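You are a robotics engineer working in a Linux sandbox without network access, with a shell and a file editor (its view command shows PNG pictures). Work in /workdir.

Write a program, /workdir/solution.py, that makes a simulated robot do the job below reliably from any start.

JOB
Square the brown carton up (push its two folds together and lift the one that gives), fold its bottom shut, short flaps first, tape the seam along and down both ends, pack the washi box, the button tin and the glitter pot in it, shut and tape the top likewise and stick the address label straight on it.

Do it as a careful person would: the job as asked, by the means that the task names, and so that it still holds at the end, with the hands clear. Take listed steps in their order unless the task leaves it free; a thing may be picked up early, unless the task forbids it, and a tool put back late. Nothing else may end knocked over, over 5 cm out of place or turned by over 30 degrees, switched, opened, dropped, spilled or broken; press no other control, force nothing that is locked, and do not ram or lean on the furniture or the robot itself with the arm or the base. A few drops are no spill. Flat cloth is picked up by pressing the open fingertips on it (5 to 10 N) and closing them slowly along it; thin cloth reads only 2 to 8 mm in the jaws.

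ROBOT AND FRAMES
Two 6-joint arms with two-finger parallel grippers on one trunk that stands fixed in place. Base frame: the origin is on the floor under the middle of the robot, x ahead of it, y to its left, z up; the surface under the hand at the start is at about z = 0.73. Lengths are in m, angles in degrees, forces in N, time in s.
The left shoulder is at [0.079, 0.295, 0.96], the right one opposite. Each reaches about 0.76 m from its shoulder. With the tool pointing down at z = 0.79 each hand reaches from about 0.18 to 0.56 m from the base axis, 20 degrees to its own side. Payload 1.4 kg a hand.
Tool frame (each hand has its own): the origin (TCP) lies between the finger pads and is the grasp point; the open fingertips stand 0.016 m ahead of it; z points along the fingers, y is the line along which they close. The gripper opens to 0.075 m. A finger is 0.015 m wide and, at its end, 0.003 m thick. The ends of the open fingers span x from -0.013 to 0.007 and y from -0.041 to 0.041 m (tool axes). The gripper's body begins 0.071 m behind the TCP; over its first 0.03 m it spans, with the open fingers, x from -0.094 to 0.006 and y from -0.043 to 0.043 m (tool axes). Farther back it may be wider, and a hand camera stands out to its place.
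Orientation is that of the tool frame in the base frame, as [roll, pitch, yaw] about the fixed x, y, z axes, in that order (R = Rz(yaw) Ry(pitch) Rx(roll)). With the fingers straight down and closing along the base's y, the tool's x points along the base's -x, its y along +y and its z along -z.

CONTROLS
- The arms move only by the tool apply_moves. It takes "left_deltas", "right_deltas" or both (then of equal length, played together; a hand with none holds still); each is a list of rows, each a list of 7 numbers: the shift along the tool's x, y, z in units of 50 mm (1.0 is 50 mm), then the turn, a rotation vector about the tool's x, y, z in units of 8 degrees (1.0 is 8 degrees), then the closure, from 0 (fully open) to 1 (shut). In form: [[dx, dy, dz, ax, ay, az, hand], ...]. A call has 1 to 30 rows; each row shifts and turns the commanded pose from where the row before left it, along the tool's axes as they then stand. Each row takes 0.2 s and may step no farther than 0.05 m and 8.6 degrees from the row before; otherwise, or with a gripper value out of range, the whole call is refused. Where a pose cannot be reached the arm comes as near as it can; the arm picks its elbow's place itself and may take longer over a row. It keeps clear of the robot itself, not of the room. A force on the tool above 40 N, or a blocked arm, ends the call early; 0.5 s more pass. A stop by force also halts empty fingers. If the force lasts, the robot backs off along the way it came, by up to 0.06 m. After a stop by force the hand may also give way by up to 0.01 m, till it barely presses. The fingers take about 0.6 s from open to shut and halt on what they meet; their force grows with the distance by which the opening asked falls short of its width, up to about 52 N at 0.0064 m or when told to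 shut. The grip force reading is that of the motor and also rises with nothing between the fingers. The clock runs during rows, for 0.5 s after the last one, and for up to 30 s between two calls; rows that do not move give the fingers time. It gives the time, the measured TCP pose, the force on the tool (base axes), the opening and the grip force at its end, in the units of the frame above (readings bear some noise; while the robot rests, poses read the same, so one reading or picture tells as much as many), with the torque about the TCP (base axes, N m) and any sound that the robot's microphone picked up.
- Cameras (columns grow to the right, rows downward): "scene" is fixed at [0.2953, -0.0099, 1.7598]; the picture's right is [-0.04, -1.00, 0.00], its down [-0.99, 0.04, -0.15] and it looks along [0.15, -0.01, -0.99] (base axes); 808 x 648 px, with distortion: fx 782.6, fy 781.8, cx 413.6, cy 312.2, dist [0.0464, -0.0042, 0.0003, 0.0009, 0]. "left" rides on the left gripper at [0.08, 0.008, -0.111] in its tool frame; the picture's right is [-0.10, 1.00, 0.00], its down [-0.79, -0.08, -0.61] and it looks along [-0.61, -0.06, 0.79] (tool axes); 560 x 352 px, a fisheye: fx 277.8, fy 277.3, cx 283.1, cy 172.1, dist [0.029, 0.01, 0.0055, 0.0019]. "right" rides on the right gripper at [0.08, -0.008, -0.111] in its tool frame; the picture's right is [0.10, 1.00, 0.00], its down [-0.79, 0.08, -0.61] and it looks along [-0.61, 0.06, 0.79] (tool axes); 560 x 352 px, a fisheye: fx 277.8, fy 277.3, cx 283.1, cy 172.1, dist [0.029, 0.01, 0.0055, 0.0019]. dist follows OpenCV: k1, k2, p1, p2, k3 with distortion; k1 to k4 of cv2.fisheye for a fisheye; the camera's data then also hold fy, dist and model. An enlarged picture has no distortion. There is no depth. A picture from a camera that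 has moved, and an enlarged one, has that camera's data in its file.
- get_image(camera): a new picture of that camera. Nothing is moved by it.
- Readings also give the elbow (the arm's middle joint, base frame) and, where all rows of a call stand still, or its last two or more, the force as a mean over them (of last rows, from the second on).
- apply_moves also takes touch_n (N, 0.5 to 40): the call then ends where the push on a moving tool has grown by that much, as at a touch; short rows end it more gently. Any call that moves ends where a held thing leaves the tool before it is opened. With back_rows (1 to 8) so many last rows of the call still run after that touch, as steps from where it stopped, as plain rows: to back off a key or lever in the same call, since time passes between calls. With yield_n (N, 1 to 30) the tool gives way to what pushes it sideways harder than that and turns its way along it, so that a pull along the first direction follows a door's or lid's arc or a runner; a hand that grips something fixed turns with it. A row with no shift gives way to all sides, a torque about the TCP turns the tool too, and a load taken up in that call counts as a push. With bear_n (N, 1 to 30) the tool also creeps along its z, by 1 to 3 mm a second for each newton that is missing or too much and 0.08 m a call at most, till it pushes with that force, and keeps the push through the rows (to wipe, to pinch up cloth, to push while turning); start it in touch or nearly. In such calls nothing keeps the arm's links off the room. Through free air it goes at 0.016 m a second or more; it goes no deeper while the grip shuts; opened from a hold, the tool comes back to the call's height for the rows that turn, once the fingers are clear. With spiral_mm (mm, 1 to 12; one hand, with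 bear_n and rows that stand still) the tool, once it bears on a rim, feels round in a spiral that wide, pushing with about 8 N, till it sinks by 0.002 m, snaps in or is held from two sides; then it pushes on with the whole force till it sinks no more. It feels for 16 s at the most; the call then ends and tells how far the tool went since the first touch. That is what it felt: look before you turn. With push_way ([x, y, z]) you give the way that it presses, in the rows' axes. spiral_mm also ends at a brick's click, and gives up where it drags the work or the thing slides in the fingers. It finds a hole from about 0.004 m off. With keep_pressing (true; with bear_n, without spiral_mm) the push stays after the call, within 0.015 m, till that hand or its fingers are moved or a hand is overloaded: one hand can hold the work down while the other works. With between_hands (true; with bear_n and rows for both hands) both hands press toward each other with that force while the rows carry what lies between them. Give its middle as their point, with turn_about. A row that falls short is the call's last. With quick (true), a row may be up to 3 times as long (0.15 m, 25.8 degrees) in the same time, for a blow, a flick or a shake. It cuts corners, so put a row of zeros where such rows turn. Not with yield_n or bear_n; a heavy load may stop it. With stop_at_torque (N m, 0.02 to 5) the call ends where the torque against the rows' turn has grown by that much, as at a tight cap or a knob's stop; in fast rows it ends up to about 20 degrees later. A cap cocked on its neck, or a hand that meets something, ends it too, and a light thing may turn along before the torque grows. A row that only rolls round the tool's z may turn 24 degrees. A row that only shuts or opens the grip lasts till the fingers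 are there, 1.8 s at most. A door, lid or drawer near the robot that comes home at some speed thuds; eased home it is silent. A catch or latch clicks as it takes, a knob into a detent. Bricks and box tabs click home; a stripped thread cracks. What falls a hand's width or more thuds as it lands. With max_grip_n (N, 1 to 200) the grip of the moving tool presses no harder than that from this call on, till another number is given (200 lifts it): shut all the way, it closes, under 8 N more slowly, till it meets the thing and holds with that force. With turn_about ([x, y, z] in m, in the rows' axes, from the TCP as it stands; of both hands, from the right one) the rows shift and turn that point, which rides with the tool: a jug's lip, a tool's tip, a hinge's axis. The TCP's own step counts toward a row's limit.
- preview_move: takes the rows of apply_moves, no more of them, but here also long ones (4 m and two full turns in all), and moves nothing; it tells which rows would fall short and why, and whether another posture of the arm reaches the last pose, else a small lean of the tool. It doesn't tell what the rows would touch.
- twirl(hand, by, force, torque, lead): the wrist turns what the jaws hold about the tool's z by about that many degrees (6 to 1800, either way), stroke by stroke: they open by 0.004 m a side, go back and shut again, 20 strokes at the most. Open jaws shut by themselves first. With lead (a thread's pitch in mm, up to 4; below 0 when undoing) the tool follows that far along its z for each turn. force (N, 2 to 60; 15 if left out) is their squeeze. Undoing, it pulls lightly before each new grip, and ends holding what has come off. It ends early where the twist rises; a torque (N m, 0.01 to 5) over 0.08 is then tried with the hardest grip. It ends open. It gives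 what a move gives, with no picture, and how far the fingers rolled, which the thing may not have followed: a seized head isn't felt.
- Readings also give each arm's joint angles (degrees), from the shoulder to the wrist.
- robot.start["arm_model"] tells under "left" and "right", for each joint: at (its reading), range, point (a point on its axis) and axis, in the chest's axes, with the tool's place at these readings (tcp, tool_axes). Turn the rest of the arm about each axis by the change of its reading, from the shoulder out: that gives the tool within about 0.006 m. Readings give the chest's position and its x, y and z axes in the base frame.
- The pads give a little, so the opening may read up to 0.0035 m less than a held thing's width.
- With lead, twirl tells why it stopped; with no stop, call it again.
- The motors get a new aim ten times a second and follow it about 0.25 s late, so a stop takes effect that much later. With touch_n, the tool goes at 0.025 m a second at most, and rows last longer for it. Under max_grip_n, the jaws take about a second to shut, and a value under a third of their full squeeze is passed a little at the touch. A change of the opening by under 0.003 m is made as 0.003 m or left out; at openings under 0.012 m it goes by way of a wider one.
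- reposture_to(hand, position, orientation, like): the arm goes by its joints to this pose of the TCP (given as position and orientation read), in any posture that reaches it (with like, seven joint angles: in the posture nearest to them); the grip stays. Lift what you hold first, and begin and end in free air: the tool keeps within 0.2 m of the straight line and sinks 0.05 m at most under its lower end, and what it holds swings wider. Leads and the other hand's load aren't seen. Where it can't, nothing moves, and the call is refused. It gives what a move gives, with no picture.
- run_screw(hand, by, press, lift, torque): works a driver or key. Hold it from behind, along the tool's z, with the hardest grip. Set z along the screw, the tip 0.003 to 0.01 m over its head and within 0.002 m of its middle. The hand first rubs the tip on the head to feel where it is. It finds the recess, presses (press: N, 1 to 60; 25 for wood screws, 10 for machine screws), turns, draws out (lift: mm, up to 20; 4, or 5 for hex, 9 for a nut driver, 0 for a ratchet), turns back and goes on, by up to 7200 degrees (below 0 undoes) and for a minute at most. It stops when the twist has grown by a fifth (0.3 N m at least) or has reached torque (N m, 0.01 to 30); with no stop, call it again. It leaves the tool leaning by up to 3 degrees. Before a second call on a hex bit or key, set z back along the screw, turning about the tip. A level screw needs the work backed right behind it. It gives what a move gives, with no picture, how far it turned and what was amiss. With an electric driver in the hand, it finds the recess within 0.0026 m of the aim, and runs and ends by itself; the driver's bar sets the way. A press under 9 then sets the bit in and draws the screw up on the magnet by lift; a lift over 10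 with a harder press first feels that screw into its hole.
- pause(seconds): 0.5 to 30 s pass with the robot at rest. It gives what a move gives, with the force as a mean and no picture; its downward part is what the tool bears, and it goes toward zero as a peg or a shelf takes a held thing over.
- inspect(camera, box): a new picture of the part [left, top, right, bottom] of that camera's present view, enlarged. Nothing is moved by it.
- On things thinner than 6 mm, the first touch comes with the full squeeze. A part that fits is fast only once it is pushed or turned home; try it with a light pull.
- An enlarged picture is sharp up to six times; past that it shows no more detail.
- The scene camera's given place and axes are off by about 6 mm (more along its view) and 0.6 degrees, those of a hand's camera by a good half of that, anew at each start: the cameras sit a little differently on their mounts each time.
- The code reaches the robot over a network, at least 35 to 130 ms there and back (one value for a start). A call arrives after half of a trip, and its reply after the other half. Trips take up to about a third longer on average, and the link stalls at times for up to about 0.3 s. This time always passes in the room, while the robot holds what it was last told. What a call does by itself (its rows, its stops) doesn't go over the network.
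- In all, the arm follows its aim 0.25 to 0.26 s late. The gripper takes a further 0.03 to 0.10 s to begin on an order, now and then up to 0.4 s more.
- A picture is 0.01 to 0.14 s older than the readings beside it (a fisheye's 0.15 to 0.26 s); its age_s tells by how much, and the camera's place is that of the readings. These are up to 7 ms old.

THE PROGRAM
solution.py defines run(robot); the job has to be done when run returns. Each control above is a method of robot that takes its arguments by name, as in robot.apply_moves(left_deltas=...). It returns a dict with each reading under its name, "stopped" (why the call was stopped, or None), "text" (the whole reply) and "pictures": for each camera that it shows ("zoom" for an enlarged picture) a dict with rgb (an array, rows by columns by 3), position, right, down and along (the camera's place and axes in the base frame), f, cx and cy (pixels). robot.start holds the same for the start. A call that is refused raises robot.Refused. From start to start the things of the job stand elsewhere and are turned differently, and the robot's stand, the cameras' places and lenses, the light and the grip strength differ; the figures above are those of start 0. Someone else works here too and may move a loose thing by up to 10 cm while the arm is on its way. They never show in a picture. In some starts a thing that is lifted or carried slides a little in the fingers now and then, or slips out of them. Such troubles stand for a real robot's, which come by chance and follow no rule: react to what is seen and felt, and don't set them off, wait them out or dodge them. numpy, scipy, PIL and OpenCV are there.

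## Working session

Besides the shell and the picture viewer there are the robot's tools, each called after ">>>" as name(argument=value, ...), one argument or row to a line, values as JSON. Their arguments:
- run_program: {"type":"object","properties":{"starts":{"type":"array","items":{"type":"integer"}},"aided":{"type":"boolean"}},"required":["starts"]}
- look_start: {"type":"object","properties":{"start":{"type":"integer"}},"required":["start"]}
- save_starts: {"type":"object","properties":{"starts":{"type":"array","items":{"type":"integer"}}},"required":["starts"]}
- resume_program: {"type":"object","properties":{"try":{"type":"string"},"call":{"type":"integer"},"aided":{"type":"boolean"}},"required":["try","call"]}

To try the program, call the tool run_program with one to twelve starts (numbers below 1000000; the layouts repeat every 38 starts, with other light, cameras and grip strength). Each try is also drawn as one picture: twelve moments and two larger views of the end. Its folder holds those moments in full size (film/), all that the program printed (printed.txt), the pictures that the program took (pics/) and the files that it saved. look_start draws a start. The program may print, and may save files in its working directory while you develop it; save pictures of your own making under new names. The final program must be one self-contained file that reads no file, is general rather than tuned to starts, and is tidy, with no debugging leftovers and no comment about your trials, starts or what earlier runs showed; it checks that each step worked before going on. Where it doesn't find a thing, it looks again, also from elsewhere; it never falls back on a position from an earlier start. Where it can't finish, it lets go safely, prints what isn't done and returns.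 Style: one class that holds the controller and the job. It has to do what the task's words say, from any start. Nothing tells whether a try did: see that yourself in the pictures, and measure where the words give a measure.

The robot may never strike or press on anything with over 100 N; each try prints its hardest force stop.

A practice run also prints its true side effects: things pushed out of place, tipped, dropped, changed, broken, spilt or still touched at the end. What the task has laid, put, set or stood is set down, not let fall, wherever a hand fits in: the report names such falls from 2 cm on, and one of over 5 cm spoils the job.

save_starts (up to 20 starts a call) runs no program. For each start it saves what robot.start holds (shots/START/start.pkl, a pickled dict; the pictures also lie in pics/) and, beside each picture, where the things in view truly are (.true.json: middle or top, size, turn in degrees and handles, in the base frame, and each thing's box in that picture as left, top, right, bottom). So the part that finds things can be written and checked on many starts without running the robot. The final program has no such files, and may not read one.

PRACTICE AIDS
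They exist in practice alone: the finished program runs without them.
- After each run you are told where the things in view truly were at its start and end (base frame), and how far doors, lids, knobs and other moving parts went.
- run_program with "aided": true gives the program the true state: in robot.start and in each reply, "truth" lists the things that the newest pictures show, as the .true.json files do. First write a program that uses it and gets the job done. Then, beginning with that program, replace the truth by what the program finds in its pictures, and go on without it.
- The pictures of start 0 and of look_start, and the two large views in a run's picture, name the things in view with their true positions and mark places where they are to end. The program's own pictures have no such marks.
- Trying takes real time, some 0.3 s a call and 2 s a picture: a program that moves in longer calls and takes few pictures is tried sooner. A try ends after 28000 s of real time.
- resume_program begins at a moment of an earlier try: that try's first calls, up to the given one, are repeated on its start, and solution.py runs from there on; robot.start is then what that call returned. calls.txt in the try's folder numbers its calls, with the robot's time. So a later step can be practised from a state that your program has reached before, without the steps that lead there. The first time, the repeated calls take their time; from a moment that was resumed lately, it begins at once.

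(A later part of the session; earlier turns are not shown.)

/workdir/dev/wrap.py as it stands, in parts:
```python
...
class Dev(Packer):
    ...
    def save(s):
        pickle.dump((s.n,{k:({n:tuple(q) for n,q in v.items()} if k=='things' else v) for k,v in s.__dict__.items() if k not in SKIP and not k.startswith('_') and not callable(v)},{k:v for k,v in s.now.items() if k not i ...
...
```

```bash
cd /workdir && cat src/40_carton.py src/50_tape.py
```

```text
    # The carton

    def plant(self, hand):
        """Lowers the fingertips in small steps till they lag behind their aim."""
        least = np.inf
        for _ in range(12):
            self.shift(**{hand: -0.004 * Z})
            lag = self.lag(hand)[2]
            if lag - least > 0.004:
                return self.tip_of(hand)[2]
            least = min(least, lag + 0.001)
        raise RuntimeError('the fingertips did not meet the table')

    def catch_fold(self, spot, along):
        """Pushes the right fingertips from a spot against the fold. False where they pass over it."""
        axes = self.goal['right'][1]
        self.move(right=[tip(spot - 0.01 * along + 0.012 * Z, axes), tip(spot - 0.01 * along, axes)])
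        for _ in range(2):
            self.shift(right=0.005 * along)
            self.trim('right')
        reach = (self.tip_of('left') - self.tip_of('right')) @ along - 2 * (HALF_LENGTH + HALF_WIDTH) + 0.035
        self.shift(0.005, right=reach * along)
        return self.lag('right') @ along < -0.01

    def raise_fold(self, along):
        """Presses the folds together and lifts the right one. False where the carton stays flat."""
        start = {hand: self.tip_of(hand) * [1, 1, 0] + (self.tip_of(hand) - self.lag(hand)) * Z for hand in HANDS}
        stages = ((2, 12), (3, 20), (8, 20), (14, 14), (22, 9), (32, 6), (45, 4))
        left = [(*tip(start['left'], self.goal['left'][1]), -0.85 * force * along) for _, force in stages]
        right = [(*tip(start['right'] + 0.16 * ((1 - cos(angle)) * along + (sin(angle) - sin(2)) * Z),
                       self.goal['right'][1]), force * along) for angle, force in stages]
        self.move(0.008, 3, left=left, right=right)
        if np.linalg.norm(self.tip_of('left') - self.tip_of('right')) < np.linalg.norm(start['left'] - start['right']) - 0.02:
            return True
        self.move(0.012, left=(*left[0][:2], 0 * Z), right=[(*pose[:2], 0 * Z) for pose in right[::-2]])
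        return False

    def slide_flat(self, middle, yaw):
        """Draws the flat carton to the work place under two fingertips. middle is that of its lower long wall."""
        def station(middle, yaw, up):
            return {hand: tip(middle + turn(Z, yaw) @ [-0.03, along, 0] + up * Z, leaning(hand, 12, 18))
                    for hand, along in (('left', 0.04), ('right', -0.19))}

        self.closure.update(left=SHUT, right=SHUT)
        self.swing(**station(middle, yaw, 0.16))
        self.move(**station(middle, yaw, 0.035))
        self.trim(*HANDS)
        self.move(**station(middle, yaw, 0.022))
        for hand in HANDS:
            self.plant(hand)
        depth = {hand: self.tip_of(hand)[2] - self.lag(hand)[2] - TABLE for hand in HANDS}
        self.move(0.012, **{hand: [station(middle + (self.place - middle) * part, yaw * (1 - part), depth[hand])[hand]
                                   for part in (0.33, 0.67, 1)] for hand in HANDS})
        self.shift(0.012, **{hand: -self.lag(hand) * [1, 1, 0] for hand in HANDS})
        self.shift(left=0.12 * Z, right=0.12 * Z)

    def square_up(self, middle, yaw):
        """Opens the flat carton into a tube and bends it past square, so that it springs back to nearly square."""
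        along = turn(Z, yaw) @ Y
        axes = {'left': leaning('left', 32, 8, yaw), 'right': leaning('right', 20, 0, yaw)}
        spot = {'left': middle + 0.126 * along, 'right': middle - 0.287 * along}
        self.closure.update(left=SHUT, right=SHUT)
        self.swing(**{hand: tip(spot[hand] + 0.16 * Z, axes[hand]) for hand in HANDS})
        self.move(**{hand: tip(spot[hand] + 0.028 * Z, axes[hand]) for hand in HANDS})
        self.trim(*HANDS)
        self.shift(left=-0.014 * Z, right=-0.014 * Z)
        self.plant('left')
        spot['right'][2] = self.plant('right') + 0.012
        for _ in range(7):
            if not self.catch_fold(spot['right'], along):
                spot['right'][2] -= 0.002
            elif self.raise_fold(along):
                break
            else:
                spot['right'][2] += 0.0025
        else:
            raise RuntimeError('the carton did not open')

        def wall(angle):
            return 0.16 * (sin(angle) * Z - cos(angle) * along)

        def corner(angle, squeeze, press):
            return (*tip(hinge + wall(angle), leaning('right', np.interp(angle, [45, 85], [20, 32]), 5, yaw)),
                    squeeze * along - press * unit(wall(angle)))

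        hinge = self.goal['right'][0] + FINGERTIP * self.goal['right'][1][:, 2] - wall(45)
        self.move(0.012, right=[corner(58, 4, 0), corner(72, 3, 1), corner(85, 1, 4), corner(95, 0, 5)])
        self.move(left=(self.goal['left'][0] + 0.025 * (along + Z), self.goal['left'][1], 0 * Z))
        self.shift(left=0.09 * along + 0.2 * Z)
        self.move(0.012, right=[corner(angle, 0, 5) for angle in (105, 115, 125, 135)])
        self.wait(15)
        self.move(0.015, right=[corner(angle, 0, 4) for angle in (120, 105, 92)])
        position, axes, _ = corner(88, 0, 0)
        self.move(right=(position + 0.05 * Z, axes, 0 * Z))

    def stand_up(self, crease, yaw):
        """Takes the lying tube by its upper flap, hinged at crease, and rears it onto its far end."""
        def held(crease, pitch, yaw=0):
            axes = axes_from(turn(Z, yaw) @ turn(Y, pitch) @ X, -turn(Z, yaw) @ Y)
            return crease - 0.05 * axes[:, 2], axes

        def reared(angle):
            return self.place - HALF_WIDTH * X + turn(Y, angle) @ [-FLAP - WALL - 0.004, 0, 0.16]

        ahead, axes = turn(Z, yaw) @ X, held(crease, 28, yaw)[1]
        mouth = crease - 0.047 * ahead + 0.01 * Z
        self.closure['right'] = OPEN
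        self.swing(right=(mouth - 0.07 * ahead + 0.1 * Z, axes))
        self.move(right=(mouth - 0.07 * ahead + 0.005 * Z, axes))
        self.trim('right')
        self.move(0.012, right=(mouth, axes))
        self.grip(20, right=SHUT)
        self.move(0.015, right=[held(crease + 0.05 * Z - 0.03 * ahead, 42, yaw)] + [
            held(reared(angle), pitch) for angle, pitch in ((30, 55), (45, 68), (60, 80), (75, 82), (90, 82))])
        held_on = self.now['right_opening'] > 0.0015
        self.grip(right=0.5)
        self.shift(right=-0.065 * self.goal['right'][1][:, 2])
        return held_on

    def clasp(self, axle, yaw, reach, force=0):
        """Poses of both hands, their fingertips facing each other along an axle."""
        along = turn(Z, yaw) @ Y
        axes = {hand: leaning(hand, 40, 12, 0.8 * yaw) if SIDE[hand] * yaw > 0
                else leaning(hand, 40 + 0.15 * abs(yaw), 12 + 0.45 * abs(yaw)) for hand in HANDS}
        return {hand: (*tip(axle + SIDE[hand] * reach * along, axes[hand]), -SIDE[hand] * force * along) for hand in HANDS}

    def through(self, stations, step=0.02):
        return self.move(step, **{hand: [station[hand] for station in stations] for hand in HANDS})

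    def turn_over(self, landing):
        """Lifts the carton between the fingertips so that its bottom swings down, and rolls it onto the table."""
        def held(ahead, height, reach=HALF_LENGTH, force=12):
            return self.clasp(landing + ahead * X + height * Z, 0, reach, force)

        axle = self.at(-0.018, 0, -0.081)
        self.closure.update(left=SHUT, right=SHUT)
        self.swing(**self.clasp(axle + 0.13 * Z, self.yaw, HALF_LENGTH + 0.05))
        self.move(**self.clasp(axle, self.yaw, HALF_LENGTH + 0.03))
        self.trim(*HANDS)
        self.through([self.clasp(axle + up * Z, self.yaw, HALF_LENGTH, force) for up, force in ((0, 0), (0, 12), (0.075, 12))], 0.008)
        self.through([held(-0.08, 0.17), held(-0.085, 0.148)], 0.012)
        self.wait(1.5)
        self.through([held(-0.045, 0.126), held(-0.005, 0.102), held(0.018, 0.078), held(0.018, 0.078, force=0)], 0.008)
        self.through([held(0.018, 0.08, HALF_LENGTH + 0.035, 0), held(0.018, 0.21, HALF_LENGTH + 0.05, 0)])

    def slide(self, by, clear=0.065):
        """Takes the standing carton between the fingertips, draws it to the work place and turns it.

        Returns the angle by which it was turned, which the reach of the arms may keep below the one asked."""
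        grip = wrap(self.yaw + np.clip(by, -16, 16), 90) - np.clip(by, -16, 16)
        half = HALF_LENGTH if abs(wrap(grip - self.yaw, 180)) < 45 else HALF_WIDTH
        by = np.clip(grip + by, -48, 48) - grip
        middle = self.rim - 0.028 * Z
        way = (self.place - middle) * [1, 1, 0]
        self.closure.update(left=SHUT, right=SHUT)
        self.swing(**self.clasp(middle + clear * Z, grip, half + 0.035))
        self.move(**self.clasp(middle, grip, half + 0.028))
        self.trim(*HANDS)
        self.move(0.012, **self.clasp(middle, grip, half - 0.01))
        self.through([self.clasp(middle + way * part, grip + by * part, half - 0.01) for part in np.linspace(0.2, 1, 5)]
                     + [self.clasp(middle + way, grip + by, half + 0.025)], 0.012)
        self.move(**self.clasp(middle + way + clear * Z, grip + by, half + 0.03))
        return by

    def at(self, across, along, up):
        """A point given from the middle of the carton's rim."""
        return self.rim + turn(Z, self.yaw) @ [across, along, up]

    def spread_long_flaps(self):
        """Bends the long flaps a little outward, so that the short ones pass between them."""
        def station(across, up):
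            return {'left': tip(self.at(-across, 0.03, up), leaning('left', 38, 0, self.yaw)),
                    'right': tip(self.at(across, 0.03, up), leaning('right', 30, 25, self.yaw))}

        self.closure.update(left=SHUT, right=SHUT)
        self.swing(left=tip(self.at(-0.055, 0.11, 0.12), leaning('left', 38, 0)),
                   right=tip(self.at(0.04, -0.08, 0.12), leaning('right', 30, 25)))
        self.through([station(0.05, 0.11), station(0.05, 0.06)])
        self.through([station(0.112, 0.06), station(0.05, 0.06), station(0.05, 0.11)], 0.012)

    def fold_short_flaps(self):
        def station(angle, radius=0.06):
            return {hand: tip(self.at(0, SIDE[hand] * (0.111 - radius * sin(angle)), radius * cos(angle)),
                              leaning(hand, 28, 15)) for hand in HANDS}

        self.closure.update(left=SHUT, right=SHUT)
        self.swing(**station(-30, 0.11))
        self.move(**station(-35))
        self.trim(*HANDS)
        self.through([station(angle) for angle in range(-20, 131, 15)], 0.012)
        self.wait(5)
        self.through([station(angle) for angle in (100, 70, 40)] + [station(20, 0.12)])

    def fold_long_flaps(self):
        """The right hand holds the short flaps down till the near flap covers them, then fetches the far one."""
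        def near(angle, radius=0.058, force=0, lean=0):
            return (*tip(self.at(radius * sin(angle) - 0.086, 0.07, radius * cos(angle)), leaning('left', 35, lean, self.yaw)),
                    force * turn(Z, self.yaw) @ [cos(angle), 0, -sin(angle)])

        def far(angle, radius=0.06, force=0):
            axes = leaning('right', 35, np.interp(angle, [20, 90], [24, 10]), self.yaw)
            return (*tip(self.at(0.086 - radius * sin(angle), 0.045, radius * cos(angle)), axes),
                    force * turn(Z, self.yaw) @ [-cos(angle), 0, -sin(angle)])

        bar = slanting('right', 48, 10, self.yaw)
        self.swing(left=near(-21, 0.14), right=tip(self.at(0.03, 0.05, 0.12), bar))
        self.trim(*HANDS)
        self.move(0.015, left=near(-28, 0.085), right=tip(self.at(0.03, 0.05, -0.02), bar))
        self.move(0.008, left=[near(-19, 0.061), near(-6, 0.05), near(20, 0.045), near(48, 0.048)])
        self.move(right=tip(self.at(0.04, 0.012, 0.12), bar))
        self.swing(right=far(0, 0.13))
        self.move(right=[far(-18, 0.12), far(-32, 0.07), far(-10)])
        self.move(0.008, left=[near(55, 0.05, 2), near(65, 0.052, 4), near(78, 0.055, 6), near(92, force=9), near(92, force=9, lean=28)],
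                  right=[far(0, force=1), far(2, force=2), far(2, force=1), far(0)])
        self.move(0.012, right=[far(15, force=1), far(35, force=3), far(50, force=4), far(70, force=5), far(92, force=8)])
        self.wait(10)
        self.move(left=near(25, 0.1, lean=15), right=far(20, 0.11))

    # The tape gun

    def take_gun(self, handle, yaw, hold):
        """Lifts the gun by its handle. hold gives the tool's axes in those of the gun."""
        position, axes = handle + turn(Z, yaw) @ GUN_GRIP, turn(Z, yaw) @ hold
        self.closure['right'] = OPEN
        self.swing(right=(position + 0.13 * Z, axes))
        self.move(right=(position + 0.055 * Z, axes))
        self.trim('right')
        self.move(0.015, right=(position, axes))
        self.grip(right=SHUT)
        self.load['right'] = hold.T @ (GUN_MIDDLE - GUN_GRIP), GUN_WEIGHT * Z
        self.move(0.015, right=(position + 0.075 * Z, axes))

    def lay_gun(self, handle, yaw, hold):
        position, axes = handle + turn(Z, yaw) @ GUN_GRIP, turn(Z, yaw) @ hold
        self.pivot['right'] = FINGERTIP * Z
        self.swing(right=(position + 0.075 * Z, axes))
        self.move(0.015, right=(position + 0.035 * Z, axes))
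        self.trim('right')
        self.move(0.008, right=(position + 0.005 * Z, axes))
        self.load['right'] = 0 * Z, 0 * Z
        self.move(0.004, 2, right=(position, axes))
        self.grip(right=OPEN)
        self.shift(right=0.12 * Z)

    def roller_at(self, along, up, pitch, across=0):
        """The tool pose that puts the middle of the gun's roller at a point by the seam. At pitch 0 the gun hangs down."""
        seam = turn(Z, self.yaw) @ Y
        nose, side = -cos(pitch) * Z - sin(pitch) * seam, sin(pitch) * Z - cos(pitch) * seam
        gun = np.column_stack([nose, side, np.cross(nose, side)])
        return self.at(across, along, up) + gun @ (GUN_GRIP - ROLLER), gun @ TAPING_HOLD

    def hold_down(self):
        """Presses both long flaps shut under the open left fingers."""
        axes = slanting('left', 48, -1, self.yaw) @ turn(Z, 180)
        self.closure['left'] = OPEN
        self.swing(left=tip(self.at(0, 0.07, 0.1), axes))
        self.move(left=tip(self.at(0, 0.07, 0.06), axes))
        self.trim('left')
        self.move(0.008, left=[tip(self.at(0, 0.07, 0.03), axes), (*tip(self.at(0, 0.07, 0), axes), -20 * Z)])

    def tape_half(self):
        """Rolls tape up the right end of the carton and along the seam past the middle, then tears it off."""
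        def roller(along, up, inward=0, down=0):
            return (*self.roller_at(along, up, -20, across), inward * turn(Z, self.yaw) @ Y - down * Z)

        wall, top, across = -HALF_LENGTH - ROLLER_RADIUS, ROLLER_RADIUS, -0.008
        self.hold_down()
        self.take_gun(*GUN_REST, TAPING_HOLD)
        self.shift(right=0.1 * Z)
        self.pivot['right'] = TAPING_HOLD.T @ (ROLLER - GUN_GRIP)
        self.swing(right=roller(wall - 0.07, 0.05))
        self.move(right=[roller(wall - 0.04, 0.02), roller(wall - 0.035, -0.062)])
        self.trim('right')
        self.move(0.008, right=roller(wall, -0.062, 12))
        self.move(0.005, right=[roller(wall, -0.02, 12), roller(wall, 0.008, 10)])
        self.move(0.005, right=[roller(wall + 0.015, top, 6, 12), roller(wall + 0.02, top, 0, 15)])
        self.move(0.006, right=roller(0.025, top, 2, 15))
        self.move(0.015, right=[roller(0.02, 0.04), roller(-0.02, 0.12)])
        self.move(right=roller(wall - 0.07, 0.1))
        self.move(left=(self.goal['left'][0] + 0.1 * Z, self.goal['left'][1], 0 * Z))
        self.lay_gun(*GUN_REST, TAPING_HOLD)
```

```bash
cd /workdir && cat src/60_pack.py dev/wrap.py dev/mk2.sh dev/lg dev/cam.py
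```

```text
    # The goods

    def others(self, name):
        return [block for other, block in self.things.items() if other != name]

    def grasp(self, thing, yaw, lean):
        """The pose that takes a thing by its sides, the camera toward yaw + 180 and lowered by the lean."""
        length, width, height = thing.size
        offset = [0.45 * (width - length), 0, FINGERTIP * cos(lean) - 0.011 - 0.2 * height]
        return thing.top + turn(Z, yaw) @ offset, leaning('left', 0, lean, yaw)

    def best_grasp(self, hand, name, thing, leans):
        """Worth, yaw and lean of the best way to take a thing. The worth is below zero where there is none."""
        def worth(yaw, lean):
            position, axes = self.grasp(thing, yaw, lean)
            reach = min(margin(hand, position + up * Z, axes) for up in (0, 0.07)) - 2
            return reach if reach < 0 else min(1.5 * reach, 1000 * clearance(position, axes, blocks) - 5, 20) * (1 - abs(lean) / 150)

        blocks = self.others(name)
        yaws = range(-180, 180, 12) if thing.size[0] == thing.size[1] else (thing.yaw, thing.yaw + 180)
        return max((worth(yaw, lean), yaw, lean) for yaw in yaws for lean in leans)

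    def take(self, hand, name, yaw, lean):
        """Lifts a thing a little. False where the fingers did not get it."""
        position, axes = self.grasp(self.things[name], yaw, lean)
        self.closure[hand] = OPEN
        self.travel(hand, position + 0.065 * Z, axes)
        self.trim(hand)
        self.move(0.012, **{hand: (position + self.sight(hand, name), axes)})
        self.grip(12, **{hand: SHUT})
        self.shift(0.015, **{hand: 0.07 * Z})
        return self.holds(hand, name)

    def holds(self, hand, name):
        return abs(self.now[hand + '_opening'] - GOODS[name][1]) < 0.008

    def travel(self, hand, position, axes):
        """Goes to a pose by way of a height that clears the open carton."""
        here, facing = self.goal[hand]
        self.move(**{hand: (np.r_[here[:2], max(here[2], self.ceiling(hand, here, facing))], facing)})
        self.swing(**{hand: (np.r_[position[:2], self.ceiling(hand, position, axes)], axes)})
        self.move(**{hand: (position, axes)})

    def ceiling(self, hand, position, axes):
        near = distance(np.r_[position[:2], TABLE], self.things['carton'])
        return max(position[2], np.interp(near, [0.1, 0.2], [0.975, 0.9]))

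    def set_down(self, hand, name, pose):
        """Lowers a held thing from a little above a pose, lets go of it and draws the hand up."""
        self.move(0.015, **{hand: (pose[0] + 0.02 * Z, pose[1])})
        self.trim(hand)
        self.move(0.006, **{hand: (pose[0] - 0.002 * Z, pose[1])})
        self.grip(**{hand: 1 - (GOODS[name][1] + 0.012) / 0.075})
        self.shift(0.015, **{hand: 0.055 * Z})

    def free_spot(self, hand, name, lean):
        """Where a hand at this lean can put a thing so that the right hand can take it for the carton."""
        best = 0, None, None
        for x in self.place[0] + np.arange(-0.05, 0.11, 0.035):
            for y in np.arange(-0.145, -0.04, 0.02):
                for yaw in range(-120, 121, 30):
                    spot = Block(np.array([x, y, TABLE + GOODS[name][2]]), yaw, GOODS[name])
                    position, axes = self.grasp(spot, yaw, lean)
                    worth = min(1.5 * margin(hand, position + 0.07 * Z, axes) - 3, 1.5 * margin(hand, position, axes) - 3,
                                1000 * clearance(position, axes, self.others(name)) - 5, 25,
                                1000 * min(distance(spot.top, block) for block in self.others(name)) - 500 * spot.size[0] - 15)
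                    if worth > best[0]:
                        worth = min(worth, self.best_grasp('right', name, spot, [SLOTS[name][2]])[0])
                        best = max(best, (worth, spot, yaw), key=lambda choice: choice[0])
        return best[1:]

    def bring_near(self, hand, name, yaw, lean):
        """Moves a thing to where the right hand reaches it with the fingers down."""
        spot, turned = self.free_spot(hand, name, lean)
        if spot is None:
            raise RuntimeError(f'there is no room for the {name} beside the carton')
        if self.take(hand, name, yaw, lean):
            position, axes = self.grasp(spot, turned, lean)
            self.travel(hand, position + 0.06 * Z, axes)
            self.set_down(hand, name, (position, axes))
            self.things[name] = spot

    def draw_near(self, name):
        """Draws a thing that no hand can take toward the left arm, under its fingertips."""
        def pressing(point, roll):
            heading = np.degrees(np.arctan2(point[1] - 0.3, point[0] - 0.06))
            poses = [tip(point, leaning('left', 0, lean, heading) @ turn(Z, roll)) for lean in range(10, 61, 5)]
            return next((pose for pose in poses if margin('left', pose[0] + 0.04 * Z, pose[1]) > 5), poses[-1])

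        def worth(by, roll):
            way = [thing.top + part * by for part in (0, 0.33, 0.67, 1)]
            room = min(min(distance(point, block) for point in way[1:] for block in blocks) - thing.size[0] / 2,
                       *(clearance(*pressing(point, roll), blocks) for point in way))
            return 4 * min(room, 0.015) - max(np.hypot(way[-1][0] - 0.06, way[-1][1] - 0.3), 0.5) - 0.1 * np.linalg.norm(by)

        thing, blocks = self.things[name], self.others(name)
        by, roll = max(((length * turn(Z, heading) @ X, roll) for length in (0.05, 0.1, 0.15, 0.2)
                        for heading in range(90, 271, 15) for roll in (-90, 90)), key=lambda choice: worth(*choice))
        position, axes = pressing(thing.top, roll)
        self.closure['left'] = SHUT
        self.travel('left', position + 0.03 * Z, axes)
        self.trim('left')
        self.move(0.008, left=[(position, axes)] + [(*pressing(thing.top + part * by, roll), -7 * Z) for part in (0, 0.33, 0.67, 1)])
        self.move(left=(*pressing(thing.top + by + 0.05 * Z, roll), 0 * Z))

    def put_in(self, name, yaw):
        """Takes a thing with the right hand and sets it on the carton's floor."""
        across, along, lean = SLOTS[name]

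        def over(across, along, up):
            spot = Block(self.at(across, along, 0) * [1, 1, 0] + (FLOOR + GOODS[name][2] + up) * Z, 0, GOODS[name])
            return self.grasp(spot, self.yaw - 90, lean)

        entry = 0.8 * along - 0.007
        if self.take('right', name, yaw, lean):
            self.travel('right', *over(0, entry, 0.19))
            self.trim('right')
            self.move(0.02, right=[over(0, entry, 0.07), over(across, along, 0.055)])
            self.set_down('right', name, over(across, along, 0))
            self.move(0.02, right=[over(0, entry, 0.08), over(0, entry, 0.19)])

    def pack(self, name):
        for _ in range(7):
            self.find_goods()
            thing = self.things[name]
            if distance(thing.top, self.things['carton']) == 0:
                return
            worth, yaw, _ = self.best_grasp('right', name, thing, [SLOTS[name][2]])
            if worth > 3:
                self.put_in(name, yaw)
                continue
            (worth, yaw, lean), hand = max((self.best_grasp(hand, name, thing, range(20, 45, 6)), hand) for hand in HANDS)
            if worth > 0:
                self.bring_near(hand, name, yaw, lean)
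            else:
                self.draw_near(name)
        raise RuntimeError(f'the {name} is not in the carton')

# ---------------------------------------------------------------- dev
import pickle, glob, copy
np.set_printoptions(precision=3,suppress=True,linewidth=220)
class Proxy:
    def __init__(s,robot,dev): s._r=robot;s._d=dev;s.start=robot.start;s.Refused=robot.Refused
    def __getattr__(s,k):
        f=getattr(s._r,k)
        def call(**kw):
            r=f(**kw);s._d.n+=1;s._d.after(k,kw,r);s._d.save();return r
        return call
SKIP={'robot','now','f','sf','n','start'}
class Dev(Packer):
    aided=True
    def __init__(s,robot,run=None,call=0,old=False):
        s.n=call;s.f=open('log.txt','w');s.sf=open('state.pkl','wb');s.truth={};s.watch=True
        for t in robot.start.get('truth',[]): s.truth[t['name']]=t
        Packer.__init__(s,Proxy(robot,s))
        if run:
            f=open(glob.glob(f'/workdir/runs/{run:03d}_*/state.pkl')[0],'rb');now=s.truth
            if old:
                st=pickle.load(f)[call];s.aim=st['cmd'];s.closure=st['g'];s.sag=st['bias'];s.goal=dict(s.aim);s.truth={t['name']:t for t in st['truth']}
            else:
                try:
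                    while True:
                        n,d,r=pickle.load(f)
                        if n==call: s.__dict__.update(d);st=r
                except EOFError: pass
            if hasattr(s,'things'): s.things={n:Block(*q) for n,q in s.things.items()}
            s.truth.update(now if type(robot).__name__!='Fake' else {})
            if type(robot).__name__=='Fake': robot.set(s.aim);s.now=dict(robot.r)
    def save(s):
        pickle.dump((s.n,{k:({n:tuple(q) for n,q in v.items()} if k=='things' else v) for k,v in s.__dict__.items() if k not in SKIP and not k.startswith('_') and not callable(v)},{k:v for k,v in s.now.items() if k not in('pictures','text','truth','arm_model')}),s.sf);s.sf.flush()
    def log(s,*a): print(*a,file=s.f,flush=True)
    def after(s,name,kw,r):
        for t in r.get('truth',[]): s.truth[t['name']]=t
        s._last=r.get('truth',[])
        if name!='apply_moves': return s.log(f'{s.n:3d} {name}',*[v for v in kw.values()])
        import sys
        f=sys._getframe(2)
        while f.f_code.co_name in('play','move','swing','shift','grip','trim'): last=f.f_code.co_name;f=f.f_back
        s.now=r
        for h in HANDS:
            if h+'_deltas' not in kw: continue
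            p,R=s.pose(h);t=p+R@s.pivot[h];a=s.goal[h]
            s.log(f"{s.n:3d} {r['clock']:.0f} {f.f_code.co_name[:9]}:{last[:2]} {h[0]}",np.round(t*1000).astype(int),'e',np.round((t-a[0]-a[1]@s.pivot[h])*1000).astype(int),np.round(turn_vector(R@a[1].T)).astype(int),'F',np.round(r[h+'_contact_force']).astype(int),'o',round(r[h+'_opening']*1000),'m',round(margin(h,*s.aim[h])),r['stopped'] or '',*[f'{k[:70]}:{str(v)[:90]}' for k,v in r.items() if k not in('stopped','text','clock','truth','pictures','arm_model') and not k.startswith(('left_','right_','chest')) and 'allow' not in k and 'so far' not in k])
        if s.watch and 'truth' in r: s.angles()
    def angles(s):
        T=s.truth;n=lambda k:round(T.get('brown carton '+k,{}).get('now',-999));t=T.get('brown carton',{})
        line=' '.join(map(str,['      wall',n('left wall'),'B',[n(k+' bottom flap') for k in('left','right','front','back')],'T',[n(k+' top flap') for k in('left','right','front','back')],T.get('brown carton inside',{}).get('top'),t.get('yaw'),t.get('tilt')])).replace(', ',',')
        if line!=getattr(s,'_line',''): s.log(line);s._line=line
    def pic(s,cam='scene'): return s.robot.get_image(camera=cam)['pictures'][cam]
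    def zoom_at(s,p,size,start=22):
        c=pickle.load(open(f'/workdir/shots/{start}/start.pkl','rb'))['pictures']['scene'];d=np.array(p)-c['position'];z=d@c['along'];u=c['cx']+c['f']*(d@c['right'])/z;v=c['cy']+c['f']*(d@c['down'])/z;w=c['f']*size/z/2
        return s.robot.inspect(camera='scene',box=[int(v) for v in(max(0,u-w),max(0,v-w*.8),min(808,u+w),min(648,v+w*.8))])
    def true_box(s):
        T=s.truth;t=T['brown carton inside'];return np.array([*t['top'][:2],TABLE]),wrap(t['yaw']+90,180)
    def park(s):
        s.swing(left=tip([0.33,0.33,1.0],leaning('left',10,20)),right=tip([0.33,-0.5,1.0],leaning('right',10,20)))
    def tube(s,park=True):
        if park: s.park()
        s.pic()
        if type(s.robot._r).__name__=='Fake': return s.place+0.08*Z,0
        T=s.truth;l,r=[np.array(T[f'brown carton {k} wall']['centre']) for k in('left','right')]
        if l[1]<r[1]: l,r=r,l
        s.log('      tube',(l+r)/2,T['brown carton left wall']['axis'],T['brown carton'],l,r)
        return (l+r)/2,wrap(T['brown carton']['yaw']+90,180)
    def find_rim(s,z,park=True):
        if park: s.park()
        s.pic()
        if type(s.robot._r).__name__=='Fake': s.rim,s.yaw=s.place*[1,1,0]+z*Z,getattr(s,'fake_yaw',15);return
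        c=[];T={t['name']:t for t in s._last};ref=s.truth['brown carton inside']['top'] if 'brown carton inside' in T else getattr(s,'rim',s.place) if abs(getattr(s,'rim',s.place)[1]-s.place[1])<0.06 else s.place
        if 'brown carton inside' in T: t=T['brown carton inside'];c=[(np.array(t['top']),t['yaw'])]
        for n,t in T.items():
            if n=='brown carton': yaw=t['yaw'];d=0.0817*turn(Z,yaw)@Y
            elif n.startswith('brown') and n.endswith('wall'):
                v=np.array(t['centre'])-t['pivot'];yaw=np.degrees(np.arctan2(v[1],v[0]));d=turn(Z,yaw)@Y*(0.0817 if 'back' in n else 0.1117);yaw+=0 if 'back' in n else 90
            else: continue
            c.append((min((np.array(t['centre'])+k*d for k in(1,-1)),key=lambda p:np.linalg.norm((p-ref)[:2])),yaw))
        if not c:
            for n,t in T.items():
                if n.endswith('top flap') and('front' in n or 'back' in n):
                    v=np.array(t['centre'])-t['pivot'];d=unit(v*[1,1,0]);c.append((np.array(t['pivot'])+0.0817*d,np.degrees(np.arctan2(d[1],d[0]))+90))
        s.rim=np.r_[np.mean([p for p,_ in c],0)[:2],z];y0=c[0][1];s.yaw=wrap(y0+np.mean([wrap(y-y0,180) for _,y in c])+90,180);s.log('      rim',s.rim,round(s.yaw,1),len(c))
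    def flat(s):
        s.park();s.pic();t=s.truth['brown carton'];s.log('      flat',t['centre'],t['yaw']);return np.array([*t['centre'][:2],TABLE]),t['yaw']+90
    def gun(s):
        t=s.truth.get('red tape gun',{'handles':[[0.456,-0.455,0.759]],'yaw':-21});s.log('      gun',t);return np.array(t['handles'][0]),t['yaw']
    def crease(s):
        s.park();s.pic()
        if type(s.robot._r).__name__=='Fake': return s.place+[-0.048,-0.05,0.155],0
        t=s.truth['brown carton back wall'];yaw=s.truth['brown carton']['yaw']+90
        return np.array(t['centre'])-0.048*turn(Z,yaw)@X,yaw
    def gun_log(s):
        t=s.truth.get('red tape gun')
        if not t or 'handles' not in t: return s.log('      no gun')
        c,yaw=s.true_box();C=turn(Z,yaw)
        h=np.array(t['handles'][0]);d=unit(np.array(t['centre'])-h)
        w=s.pose('right')[1]@TAPING_HOLD.T@Z;w=unit(w-d*(w@d));u=turn(w,-10.8)@d;v=np.cross(w,u)
        r=h+0.231*u-0.034*v;o=C.T@(r-c*[1,1,0]-s.rim*Z)
        s.log('      roller true',np.round(o*1000).astype(int),'read',np.round(C.T@(s.tip_of('right')-c*[1,1,0]-s.rim*Z)*1000).astype(int),'phi',round(np.degrees(np.arctan2(-u@C@Y,-u[2]))),'side',round(np.degrees(np.arcsin(u@C@X)),1),'M',s.now['right_moment'])
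        return o
    def roll_log(s):
        t=s.truth['brown carton'];w=[s.truth[f'brown carton {k} wall'] for k in('left','right','back')]
        s.log('      ROLL',[(round(np.degrees(np.arctan2(*np.array(q['axis'])[[0,2]]))),q['centre']) for q in w],t['centre'],t['tilt'])
    def find_goods(s):
        s.park();s.pic();T=s.truth;s.things={}
        for n,size in GOODS.items():
            t=T[n];s.things[n]=Block(np.array([*t['centre'][:2],t['centre'][2]+size[2]/2]),t['yaw'],size);s.log('      ',n,t['centre'],t['yaw'],t.get('tilt'))
        t=T.get('address label',{'centre':[0.765,0.175,0.811],'yaw':-105});s.things['feeder']=Block(np.array(t['centre'])+turn(Z,t['yaw'])@[0,0.014,0],t['yaw'],(0.12,0.142,0.075))
        s.find_rim(0.827,False);s.things['carton']=Block(s.rim+FLAP*Z,s.yaw,(2*HALF_WIDTH+.01,2*HALF_LENGTH+.01,0.177))
    def sight(s,hand,name): return 0*Z
    def peek(s,hand,at,eye):
        d=unit(np.array(at)-eye);c=np.array([-0.61,-0.06*SIDE[hand],0.79]);u=np.array([0.79,0.08*SIDE[hand],0.61]);P=[]
        for roll in range(0,360,15):
            R=turn(d,roll)@axes_from(d,Z)@axes_from(c,u).T;p=np.array(eye)-R@[0.08,0.008*SIDE[hand],-0.111];P.append((min(margin(hand,p,R),500*(p[2]-0.84)),roll,p,R))
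        m,_,p,R=max(P,key=lambda q:q[:2]);s.log('      peek',m,p)
        s.swing(**{hand:(p,R)});s.wait(0.5);s.pic(hand);s.robot.inspect(camera=hand,box=[180,110,380,240])
    def label_log(s):
        T={t['name']:t for t in s._last} if hasattr(s,'_last') else {}
        s.log('      LABEL',{k:v for k,v in T.get('address label',{}).items() if k!='name'},[k for k in T if 'label' in k and k!='address label'],T.get('card mat',{}).get('centre'))
#!/bin/bash
cd /workdir; cat src/[1-8]*.py dev/wrap.py - > solution.py; python3 dev/dry2.py
#!/bin/bash
cd /workdir; d=$(ls -d runs/* | sort -V | tail -1); [ -n "$3" ] && d=$(ls -d runs/$3_*); echo $d; f=$(find $d -name log.txt); sed 's/\[ */[/g; s/  */ /g; s/-999/?/g' $f | cut -c1-${2:-200} | tail -${1:-60}
import json,numpy as np,cv2
from PIL import Image
def load(f):
    c=json.load(open(f.replace('.png','.json')));c={k:(np.array(v) if isinstance(v,list) else v) for k,v in c.items()}
    c['rgb']=np.array(Image.open(f).convert('RGB'));return c
def project(c,P):
    d=np.asarray(P,float)-c['position'];x,y,z=d@c['right'],d@c['down'],d@c['along']
    k=c.get('dist')
    if c.get('model')=='fisheye':
        r=np.hypot(x,y)+1e-12;t=np.arctan2(r,z);s=t*(1+k[0]*t**2+k[1]*t**4+k[2]*t**6+k[3]*t**8)/r;a,b=x*s,y*s
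    else:
        a,b=x/z,y/z
        if k is not None:
            r=a*a+b*b;s=1+k[0]*r+k[1]*r*r+k[4]*r**3
            a,b=a*s+2*k[2]*a*b+k[3]*(r+2*a*a),b*s+k[2]*(r+2*b*b)+2*k[3]*a*b
    return np.stack([c['cx']+c['f']*a,c['cy']+c.get('fy',c['f'])*b],-1)
def ortho(c,o,u,v,ur,vr,res):
    U,V=np.meshgrid(np.arange(ur[0],ur[1],res),np.arange(vr[1],vr[0],-res))
    m=project(c,np.array(o)+U[...,None]*np.array(u)+V[...,None]*np.array(v)).astype(np.float32)
    return cv2.remap(c['rgb'],m[...,0],m[...,1],cv2.INTER_LINEAR)
def grid(im,ur,vr,res,g=0.02):
    im=im.copy()
    for u in np.arange(np.ceil(ur[0]/g)*g,ur[1],g):
        x=int(round((u-ur[0])/res));im[:,x]=im[:,x]//2+[0,120,120];cv2.putText(im,f'{u*1000:.0f}',(x+1,10),0,0.35,(0,0,255))
    for v in np.arange(np.ceil(vr[0]/g)*g+1e-6,vr[1],g):
        y=min(im.shape[0]-1,int(round((vr[1]-v)/res)));im[y]=im[y]//2+[0,120,120];cv2.putText(im,f'{v*1000:.0f}',(0,y-1),0,0.35,(0,0,255))
    return im
```

```bash
cd /workdir && ls tmp | head -80 && cat tmp/main.py && cat tmp/lab.py && cat dev/dry2.py dev/mont.py && ls shots/22 shots/22/pics && nproc && free -g
```

```text
a.py
e.py
edge.py
keep.py
lab.py
log.txt
m.png
m0.png
m1.png
main.py
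plan.py
r.py
reach.py
s1.py
s2.py
s3.py
state.pkl
t.py
tab.py
def run(robot):
    b=Dev(robot,72,479);b.watch=False
    F=turn(Z,b.yaw+180);c=b.at(0.036,0,0)
    def lay(back,up,tilt): return tip(c+F@[0,-0.041+back,up],F@turn(X,-tilt)@axes_from(Y,X))
    def see(): b.label_log();b.zoom_at(c,0.25)
    b.shift(right=-0.1*Y+0.05*Z);b.swing(right=tip([0.4,-0.4,0.98],leaning('right',10,20)))
    b.move(left=(b.goal['left'][0]+0.08*Z,b.goal['left'][1]@turn(X,-20)))
    b.swing(left=lay(0.02,0.11,15));b.trim('left');see()
    for a in((0.02,0.08,15),(0.018,0.06,15),(0.012,0.04,20),(0.005,0.022,28),(0.0,0.008,33)):
        b.move(0.008,left=lay(*a));see()
    def press(along,up,f=0,across=0): return (*tip(c+F@[across,along,up],leaning('right',25,5,b.yaw)),-f*Z)
    b.closure['right']=SHUT
    b.move(right=press(0.035,0.04));b.trim('right');b.move(0.008,right=[press(0.035,0),press(0.035,0,8)]);see()
    b.grip(left=0.85);see()
    b.move(0.008,left=lay(-0.04,0.02,33));see()
    b.shift(left=0.06*Z+0.08*Y)
    b.move(right=press(0.035,0.04));see()
    for a in(0.01,-0.015,-0.04): b.move(0.01,right=[press(a,0.02),press(a,0),press(a,0,8),press(a,0.02)]);see()
    b.park();see()
import json,numpy as np,pickle,time,glob
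exec(open('/workdir/src/10_geo.py').read())
def pinch(c,yaw,psi,tilt,twist,flip):
    F=turn(Z,yaw)   # +y into the feeder
    A=F@turn(Y,-twist*np.sign(psi))@turn(X,-tilt)@turn(Z,psi)@axes_from(Y,flip*X)
    return tip(c+F@[0.018*sin(psi),-0.041-0.007*abs(sin(psi)),0],A)
for s in range(38):
    T={}
    for k in('scene','left','right'):
        for t in json.load(open(f'/workdir/shots/{s}/pics/000_{k}.true.json'))['things']: T[t['name']]=t
    t=T['address label'];c=np.array(t['centre']);yaw=t['yaw'];out=[]
    for hand in HANDS:
        ok=[]
        for psi in range(-90,91,10):
          for tilt in range(0,61,10):
           for twist in ((0,8,16,24) if psi else (0,)):
            for flip in ((1,-1) if abs(psi)<25 else (np.sign(psi),)):
                p,A=pinch(c,yaw,psi,tilt,twist,flip)
                m=min(margin(hand,p,A),margin(hand,p-0.04*A[:,2],A),margin(hand,p+0.04*Z,A))
                if m>6: ok.append((abs(psi)*0.4+max(0,tilt-20)+2*twist,psi,tilt,twist,int(flip),round(m)))
        out.append(f'{hand[0]}:{str(min(ok)[1:]).replace(" ","") if ok else "-"}')
    # front pinch, steep
    st=[tilt for tilt in range(0,101,10) if max(margin('left',*pinch(c,yaw,0,tilt,0,f)) for f in(1,-1))>6]
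    print(s,c[:2].round(2),yaw,*out,'front',st[:1])
import sys,pickle,os
import numpy as np
from scipy.spatial.transform import Rotation as Rot
os.chdir('/workdir/tmp');sys.path.insert(0,'/workdir')
import solution as S
C={};exec(open('/workdir/dev/caps.py').read(),C);DEV=[]
i0=S.Dev.__init__
def init(s,*a,**k):
    i0(s,*a,**k);s.n0=s.n;DEV.append(s)
S.Dev.__init__=init
class Fake:
    g={'left':0,'right':0}
    Refused=ValueError
    def __init__(s):
        s.start=pickle.load(open('/workdir/shots/22/start.pkl','rb'));s.r=dict(s.start);s.n=0;s.c={h:(np.array(s.r[h+'_position']),Rot.from_euler('xyz',s.r[h+'_orientation'],degrees=True).as_matrix()) for h in('left','right')}
        import json;s.start['truth']=json.load(open('/workdir/shots/22/pics/000_scene.true.json'))['things']
    def set(s,aim):
        for h,(p,R) in aim.items(): s.c[h]=p,R;s.r[h+'_position']=list(p+[0,0,max(0,0.731-p[2]-0.016*R[2,2])]);s.r[h+'_orientation']=list(Rot.from_matrix(R).as_euler('xyz',degrees=True))
    def apply_moves(s,**k):
        s.n+=1;n=0;W={h:[s.c[h]] for h in s.c}
        for h in('left','right'):
            p,R=s.c[h];worst=9
            for row in k.get(h+'_deltas',[]):
                assert np.linalg.norm(row[:3])<=1 and np.linalg.norm(row[3:6])*8<=8.6,row
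                p=p+R@np.array(row[:3])*0.05;R=R@Rot.from_rotvec(np.array(row[3:6])*8,degrees=True).as_matrix()
                m=S.margin(h,p,R);W[h].append((p,R));s.g[h]=row[6]
                if m<worst: worst=m;w=(p,S.joints(h,p,R))
            if worst<-0.3: print('UNREACHABLE call',s.n,h,round(worst,1),w[0],np.round(w[1][0]),round(w[1][1],3))
            n=max(n,len(k.get(h+'_deltas',[])));s.set({h:(p,R)})
        G=[]
        for i in range(n+1):
            l,r=[W[h][min(i,len(W[h])-1)] for h in('left','right')]
            A=C['arm_pts']('left',*l,s.g['left']);B=C['arm_pts']('right',*r,s.g['right'])
            if DEV and DEV[0].load['right'][1].any() and DEV[0].load['right'][0][0]>0: B=B+C['gun_pts'](*r)
            G.append(C['gap'](A,B))
        if min(G)<0.015: print('close call',s.n+(DEV[0].n0 if DEV else 0),'row',int(np.argmin(G)),'of',n,round(min(G)*1000),'mm')
        s.r['stopped']=None;s.r['clock']+=0.6+0.2*n;return dict(s.r)
    def get_image(s,camera): return dict(s.r,pictures={camera:None})
    def pause(s,**k): return dict(s.r)
    def inspect(s,**k): return dict(s.r,pictures={'zoom':None})
e0=S.eased
def eased(h,p,R,piv):
    q,Q=e0(h,p,R,piv);k=np.linalg.norm(S.turn_vector(R.T@Q))
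    if k>4: print('eased call',f.n+1,h,round(k),np.round(S.joints(h,p,R)[0]),round(S.joints(h,p,R)[1],3))
    return q,Q
S.eased=eased
for k in('catch_fold','raise_fold'):
    if hasattr(S.Packer,k): setattr(S.Packer,k,(lambda g:lambda *a:g(*a) or True)(getattr(S.Packer,k)))
f=Fake();S.run(f);print('dry ok',f.n,'calls',round(f.r['clock']),'s')
import sys,glob,os
from PIL import Image, ImageDraw
# usage: mont.py run pattern [cols] [width]
def last(): return sorted(glob.glob('/workdir/runs/*'),key=lambda p:int(os.path.basename(p).split('_')[0]))[-1]
run=sys.argv[1]
run=last() if run=='L' else glob.glob(f'/workdir/runs/{int(run):03d}_*')[0]
fs=[]
for p in sys.argv[2].split(','): fs+=sorted(glob.glob(f'{run}/{p}'))
cols=int(sys.argv[3]) if len(sys.argv)>3 else 2
w=int(sys.argv[4]) if len(sys.argv)>4 else 700
if len(sys.argv)>5: fs=eval('fs['+sys.argv[5]+']')
ims=[Image.open(f).convert('RGB') for f in fs]
ims=[i.resize((w,int(i.height*w/i.width)),Image.LANCZOS) for i in ims]
rows=[ims[i:i+cols] for i in range(0,len(ims),cols)]
H=sum(max(i.height for i in r) for r in rows)
W=Image.new('RGB',(w*cols,H));y=0;k=0
for r in rows:
    for j,i in enumerate(r):
        W.paste(i,(j*w,y));ImageDraw.Draw(W).text((j*w+3,y+3),os.path.basename(fs[k]),fill=(255,255,0));k+=1
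    y+=max(i.height for i in r)
W.save('/workdir/tmp/m.png');print(run,len(fs),W.size)
shots/22:
pics
start.pkl

shots/22/pics:
000_left.json
000_left.png
000_left.true.json
000_right.json
000_right.png
000_right.true.json
000_scene.json
000_scene.png
000_scene.true.json
2
               total        used        free      shared  buff/cache   available
Mem:               3           0           3           0           0           3
Swap:              0           0           0
```

```bash
cd /workdir && python3 - <<'E'
from PIL import Image
import glob
ims=[Image.open(f'shots/{i}/pics/000_scene.png').convert('RGB').resize((485,389)) for i in (0,1,2,3,5,7,12,15,19,23,30,35)]
W=Image.new('RGB',(485*4,389*3))
for k,im in enumerate(ims): W.paste(im,(485*(k%4),389*(k//4)))
W.save('tmp/m.png')
E
```

```text
(no output)
```

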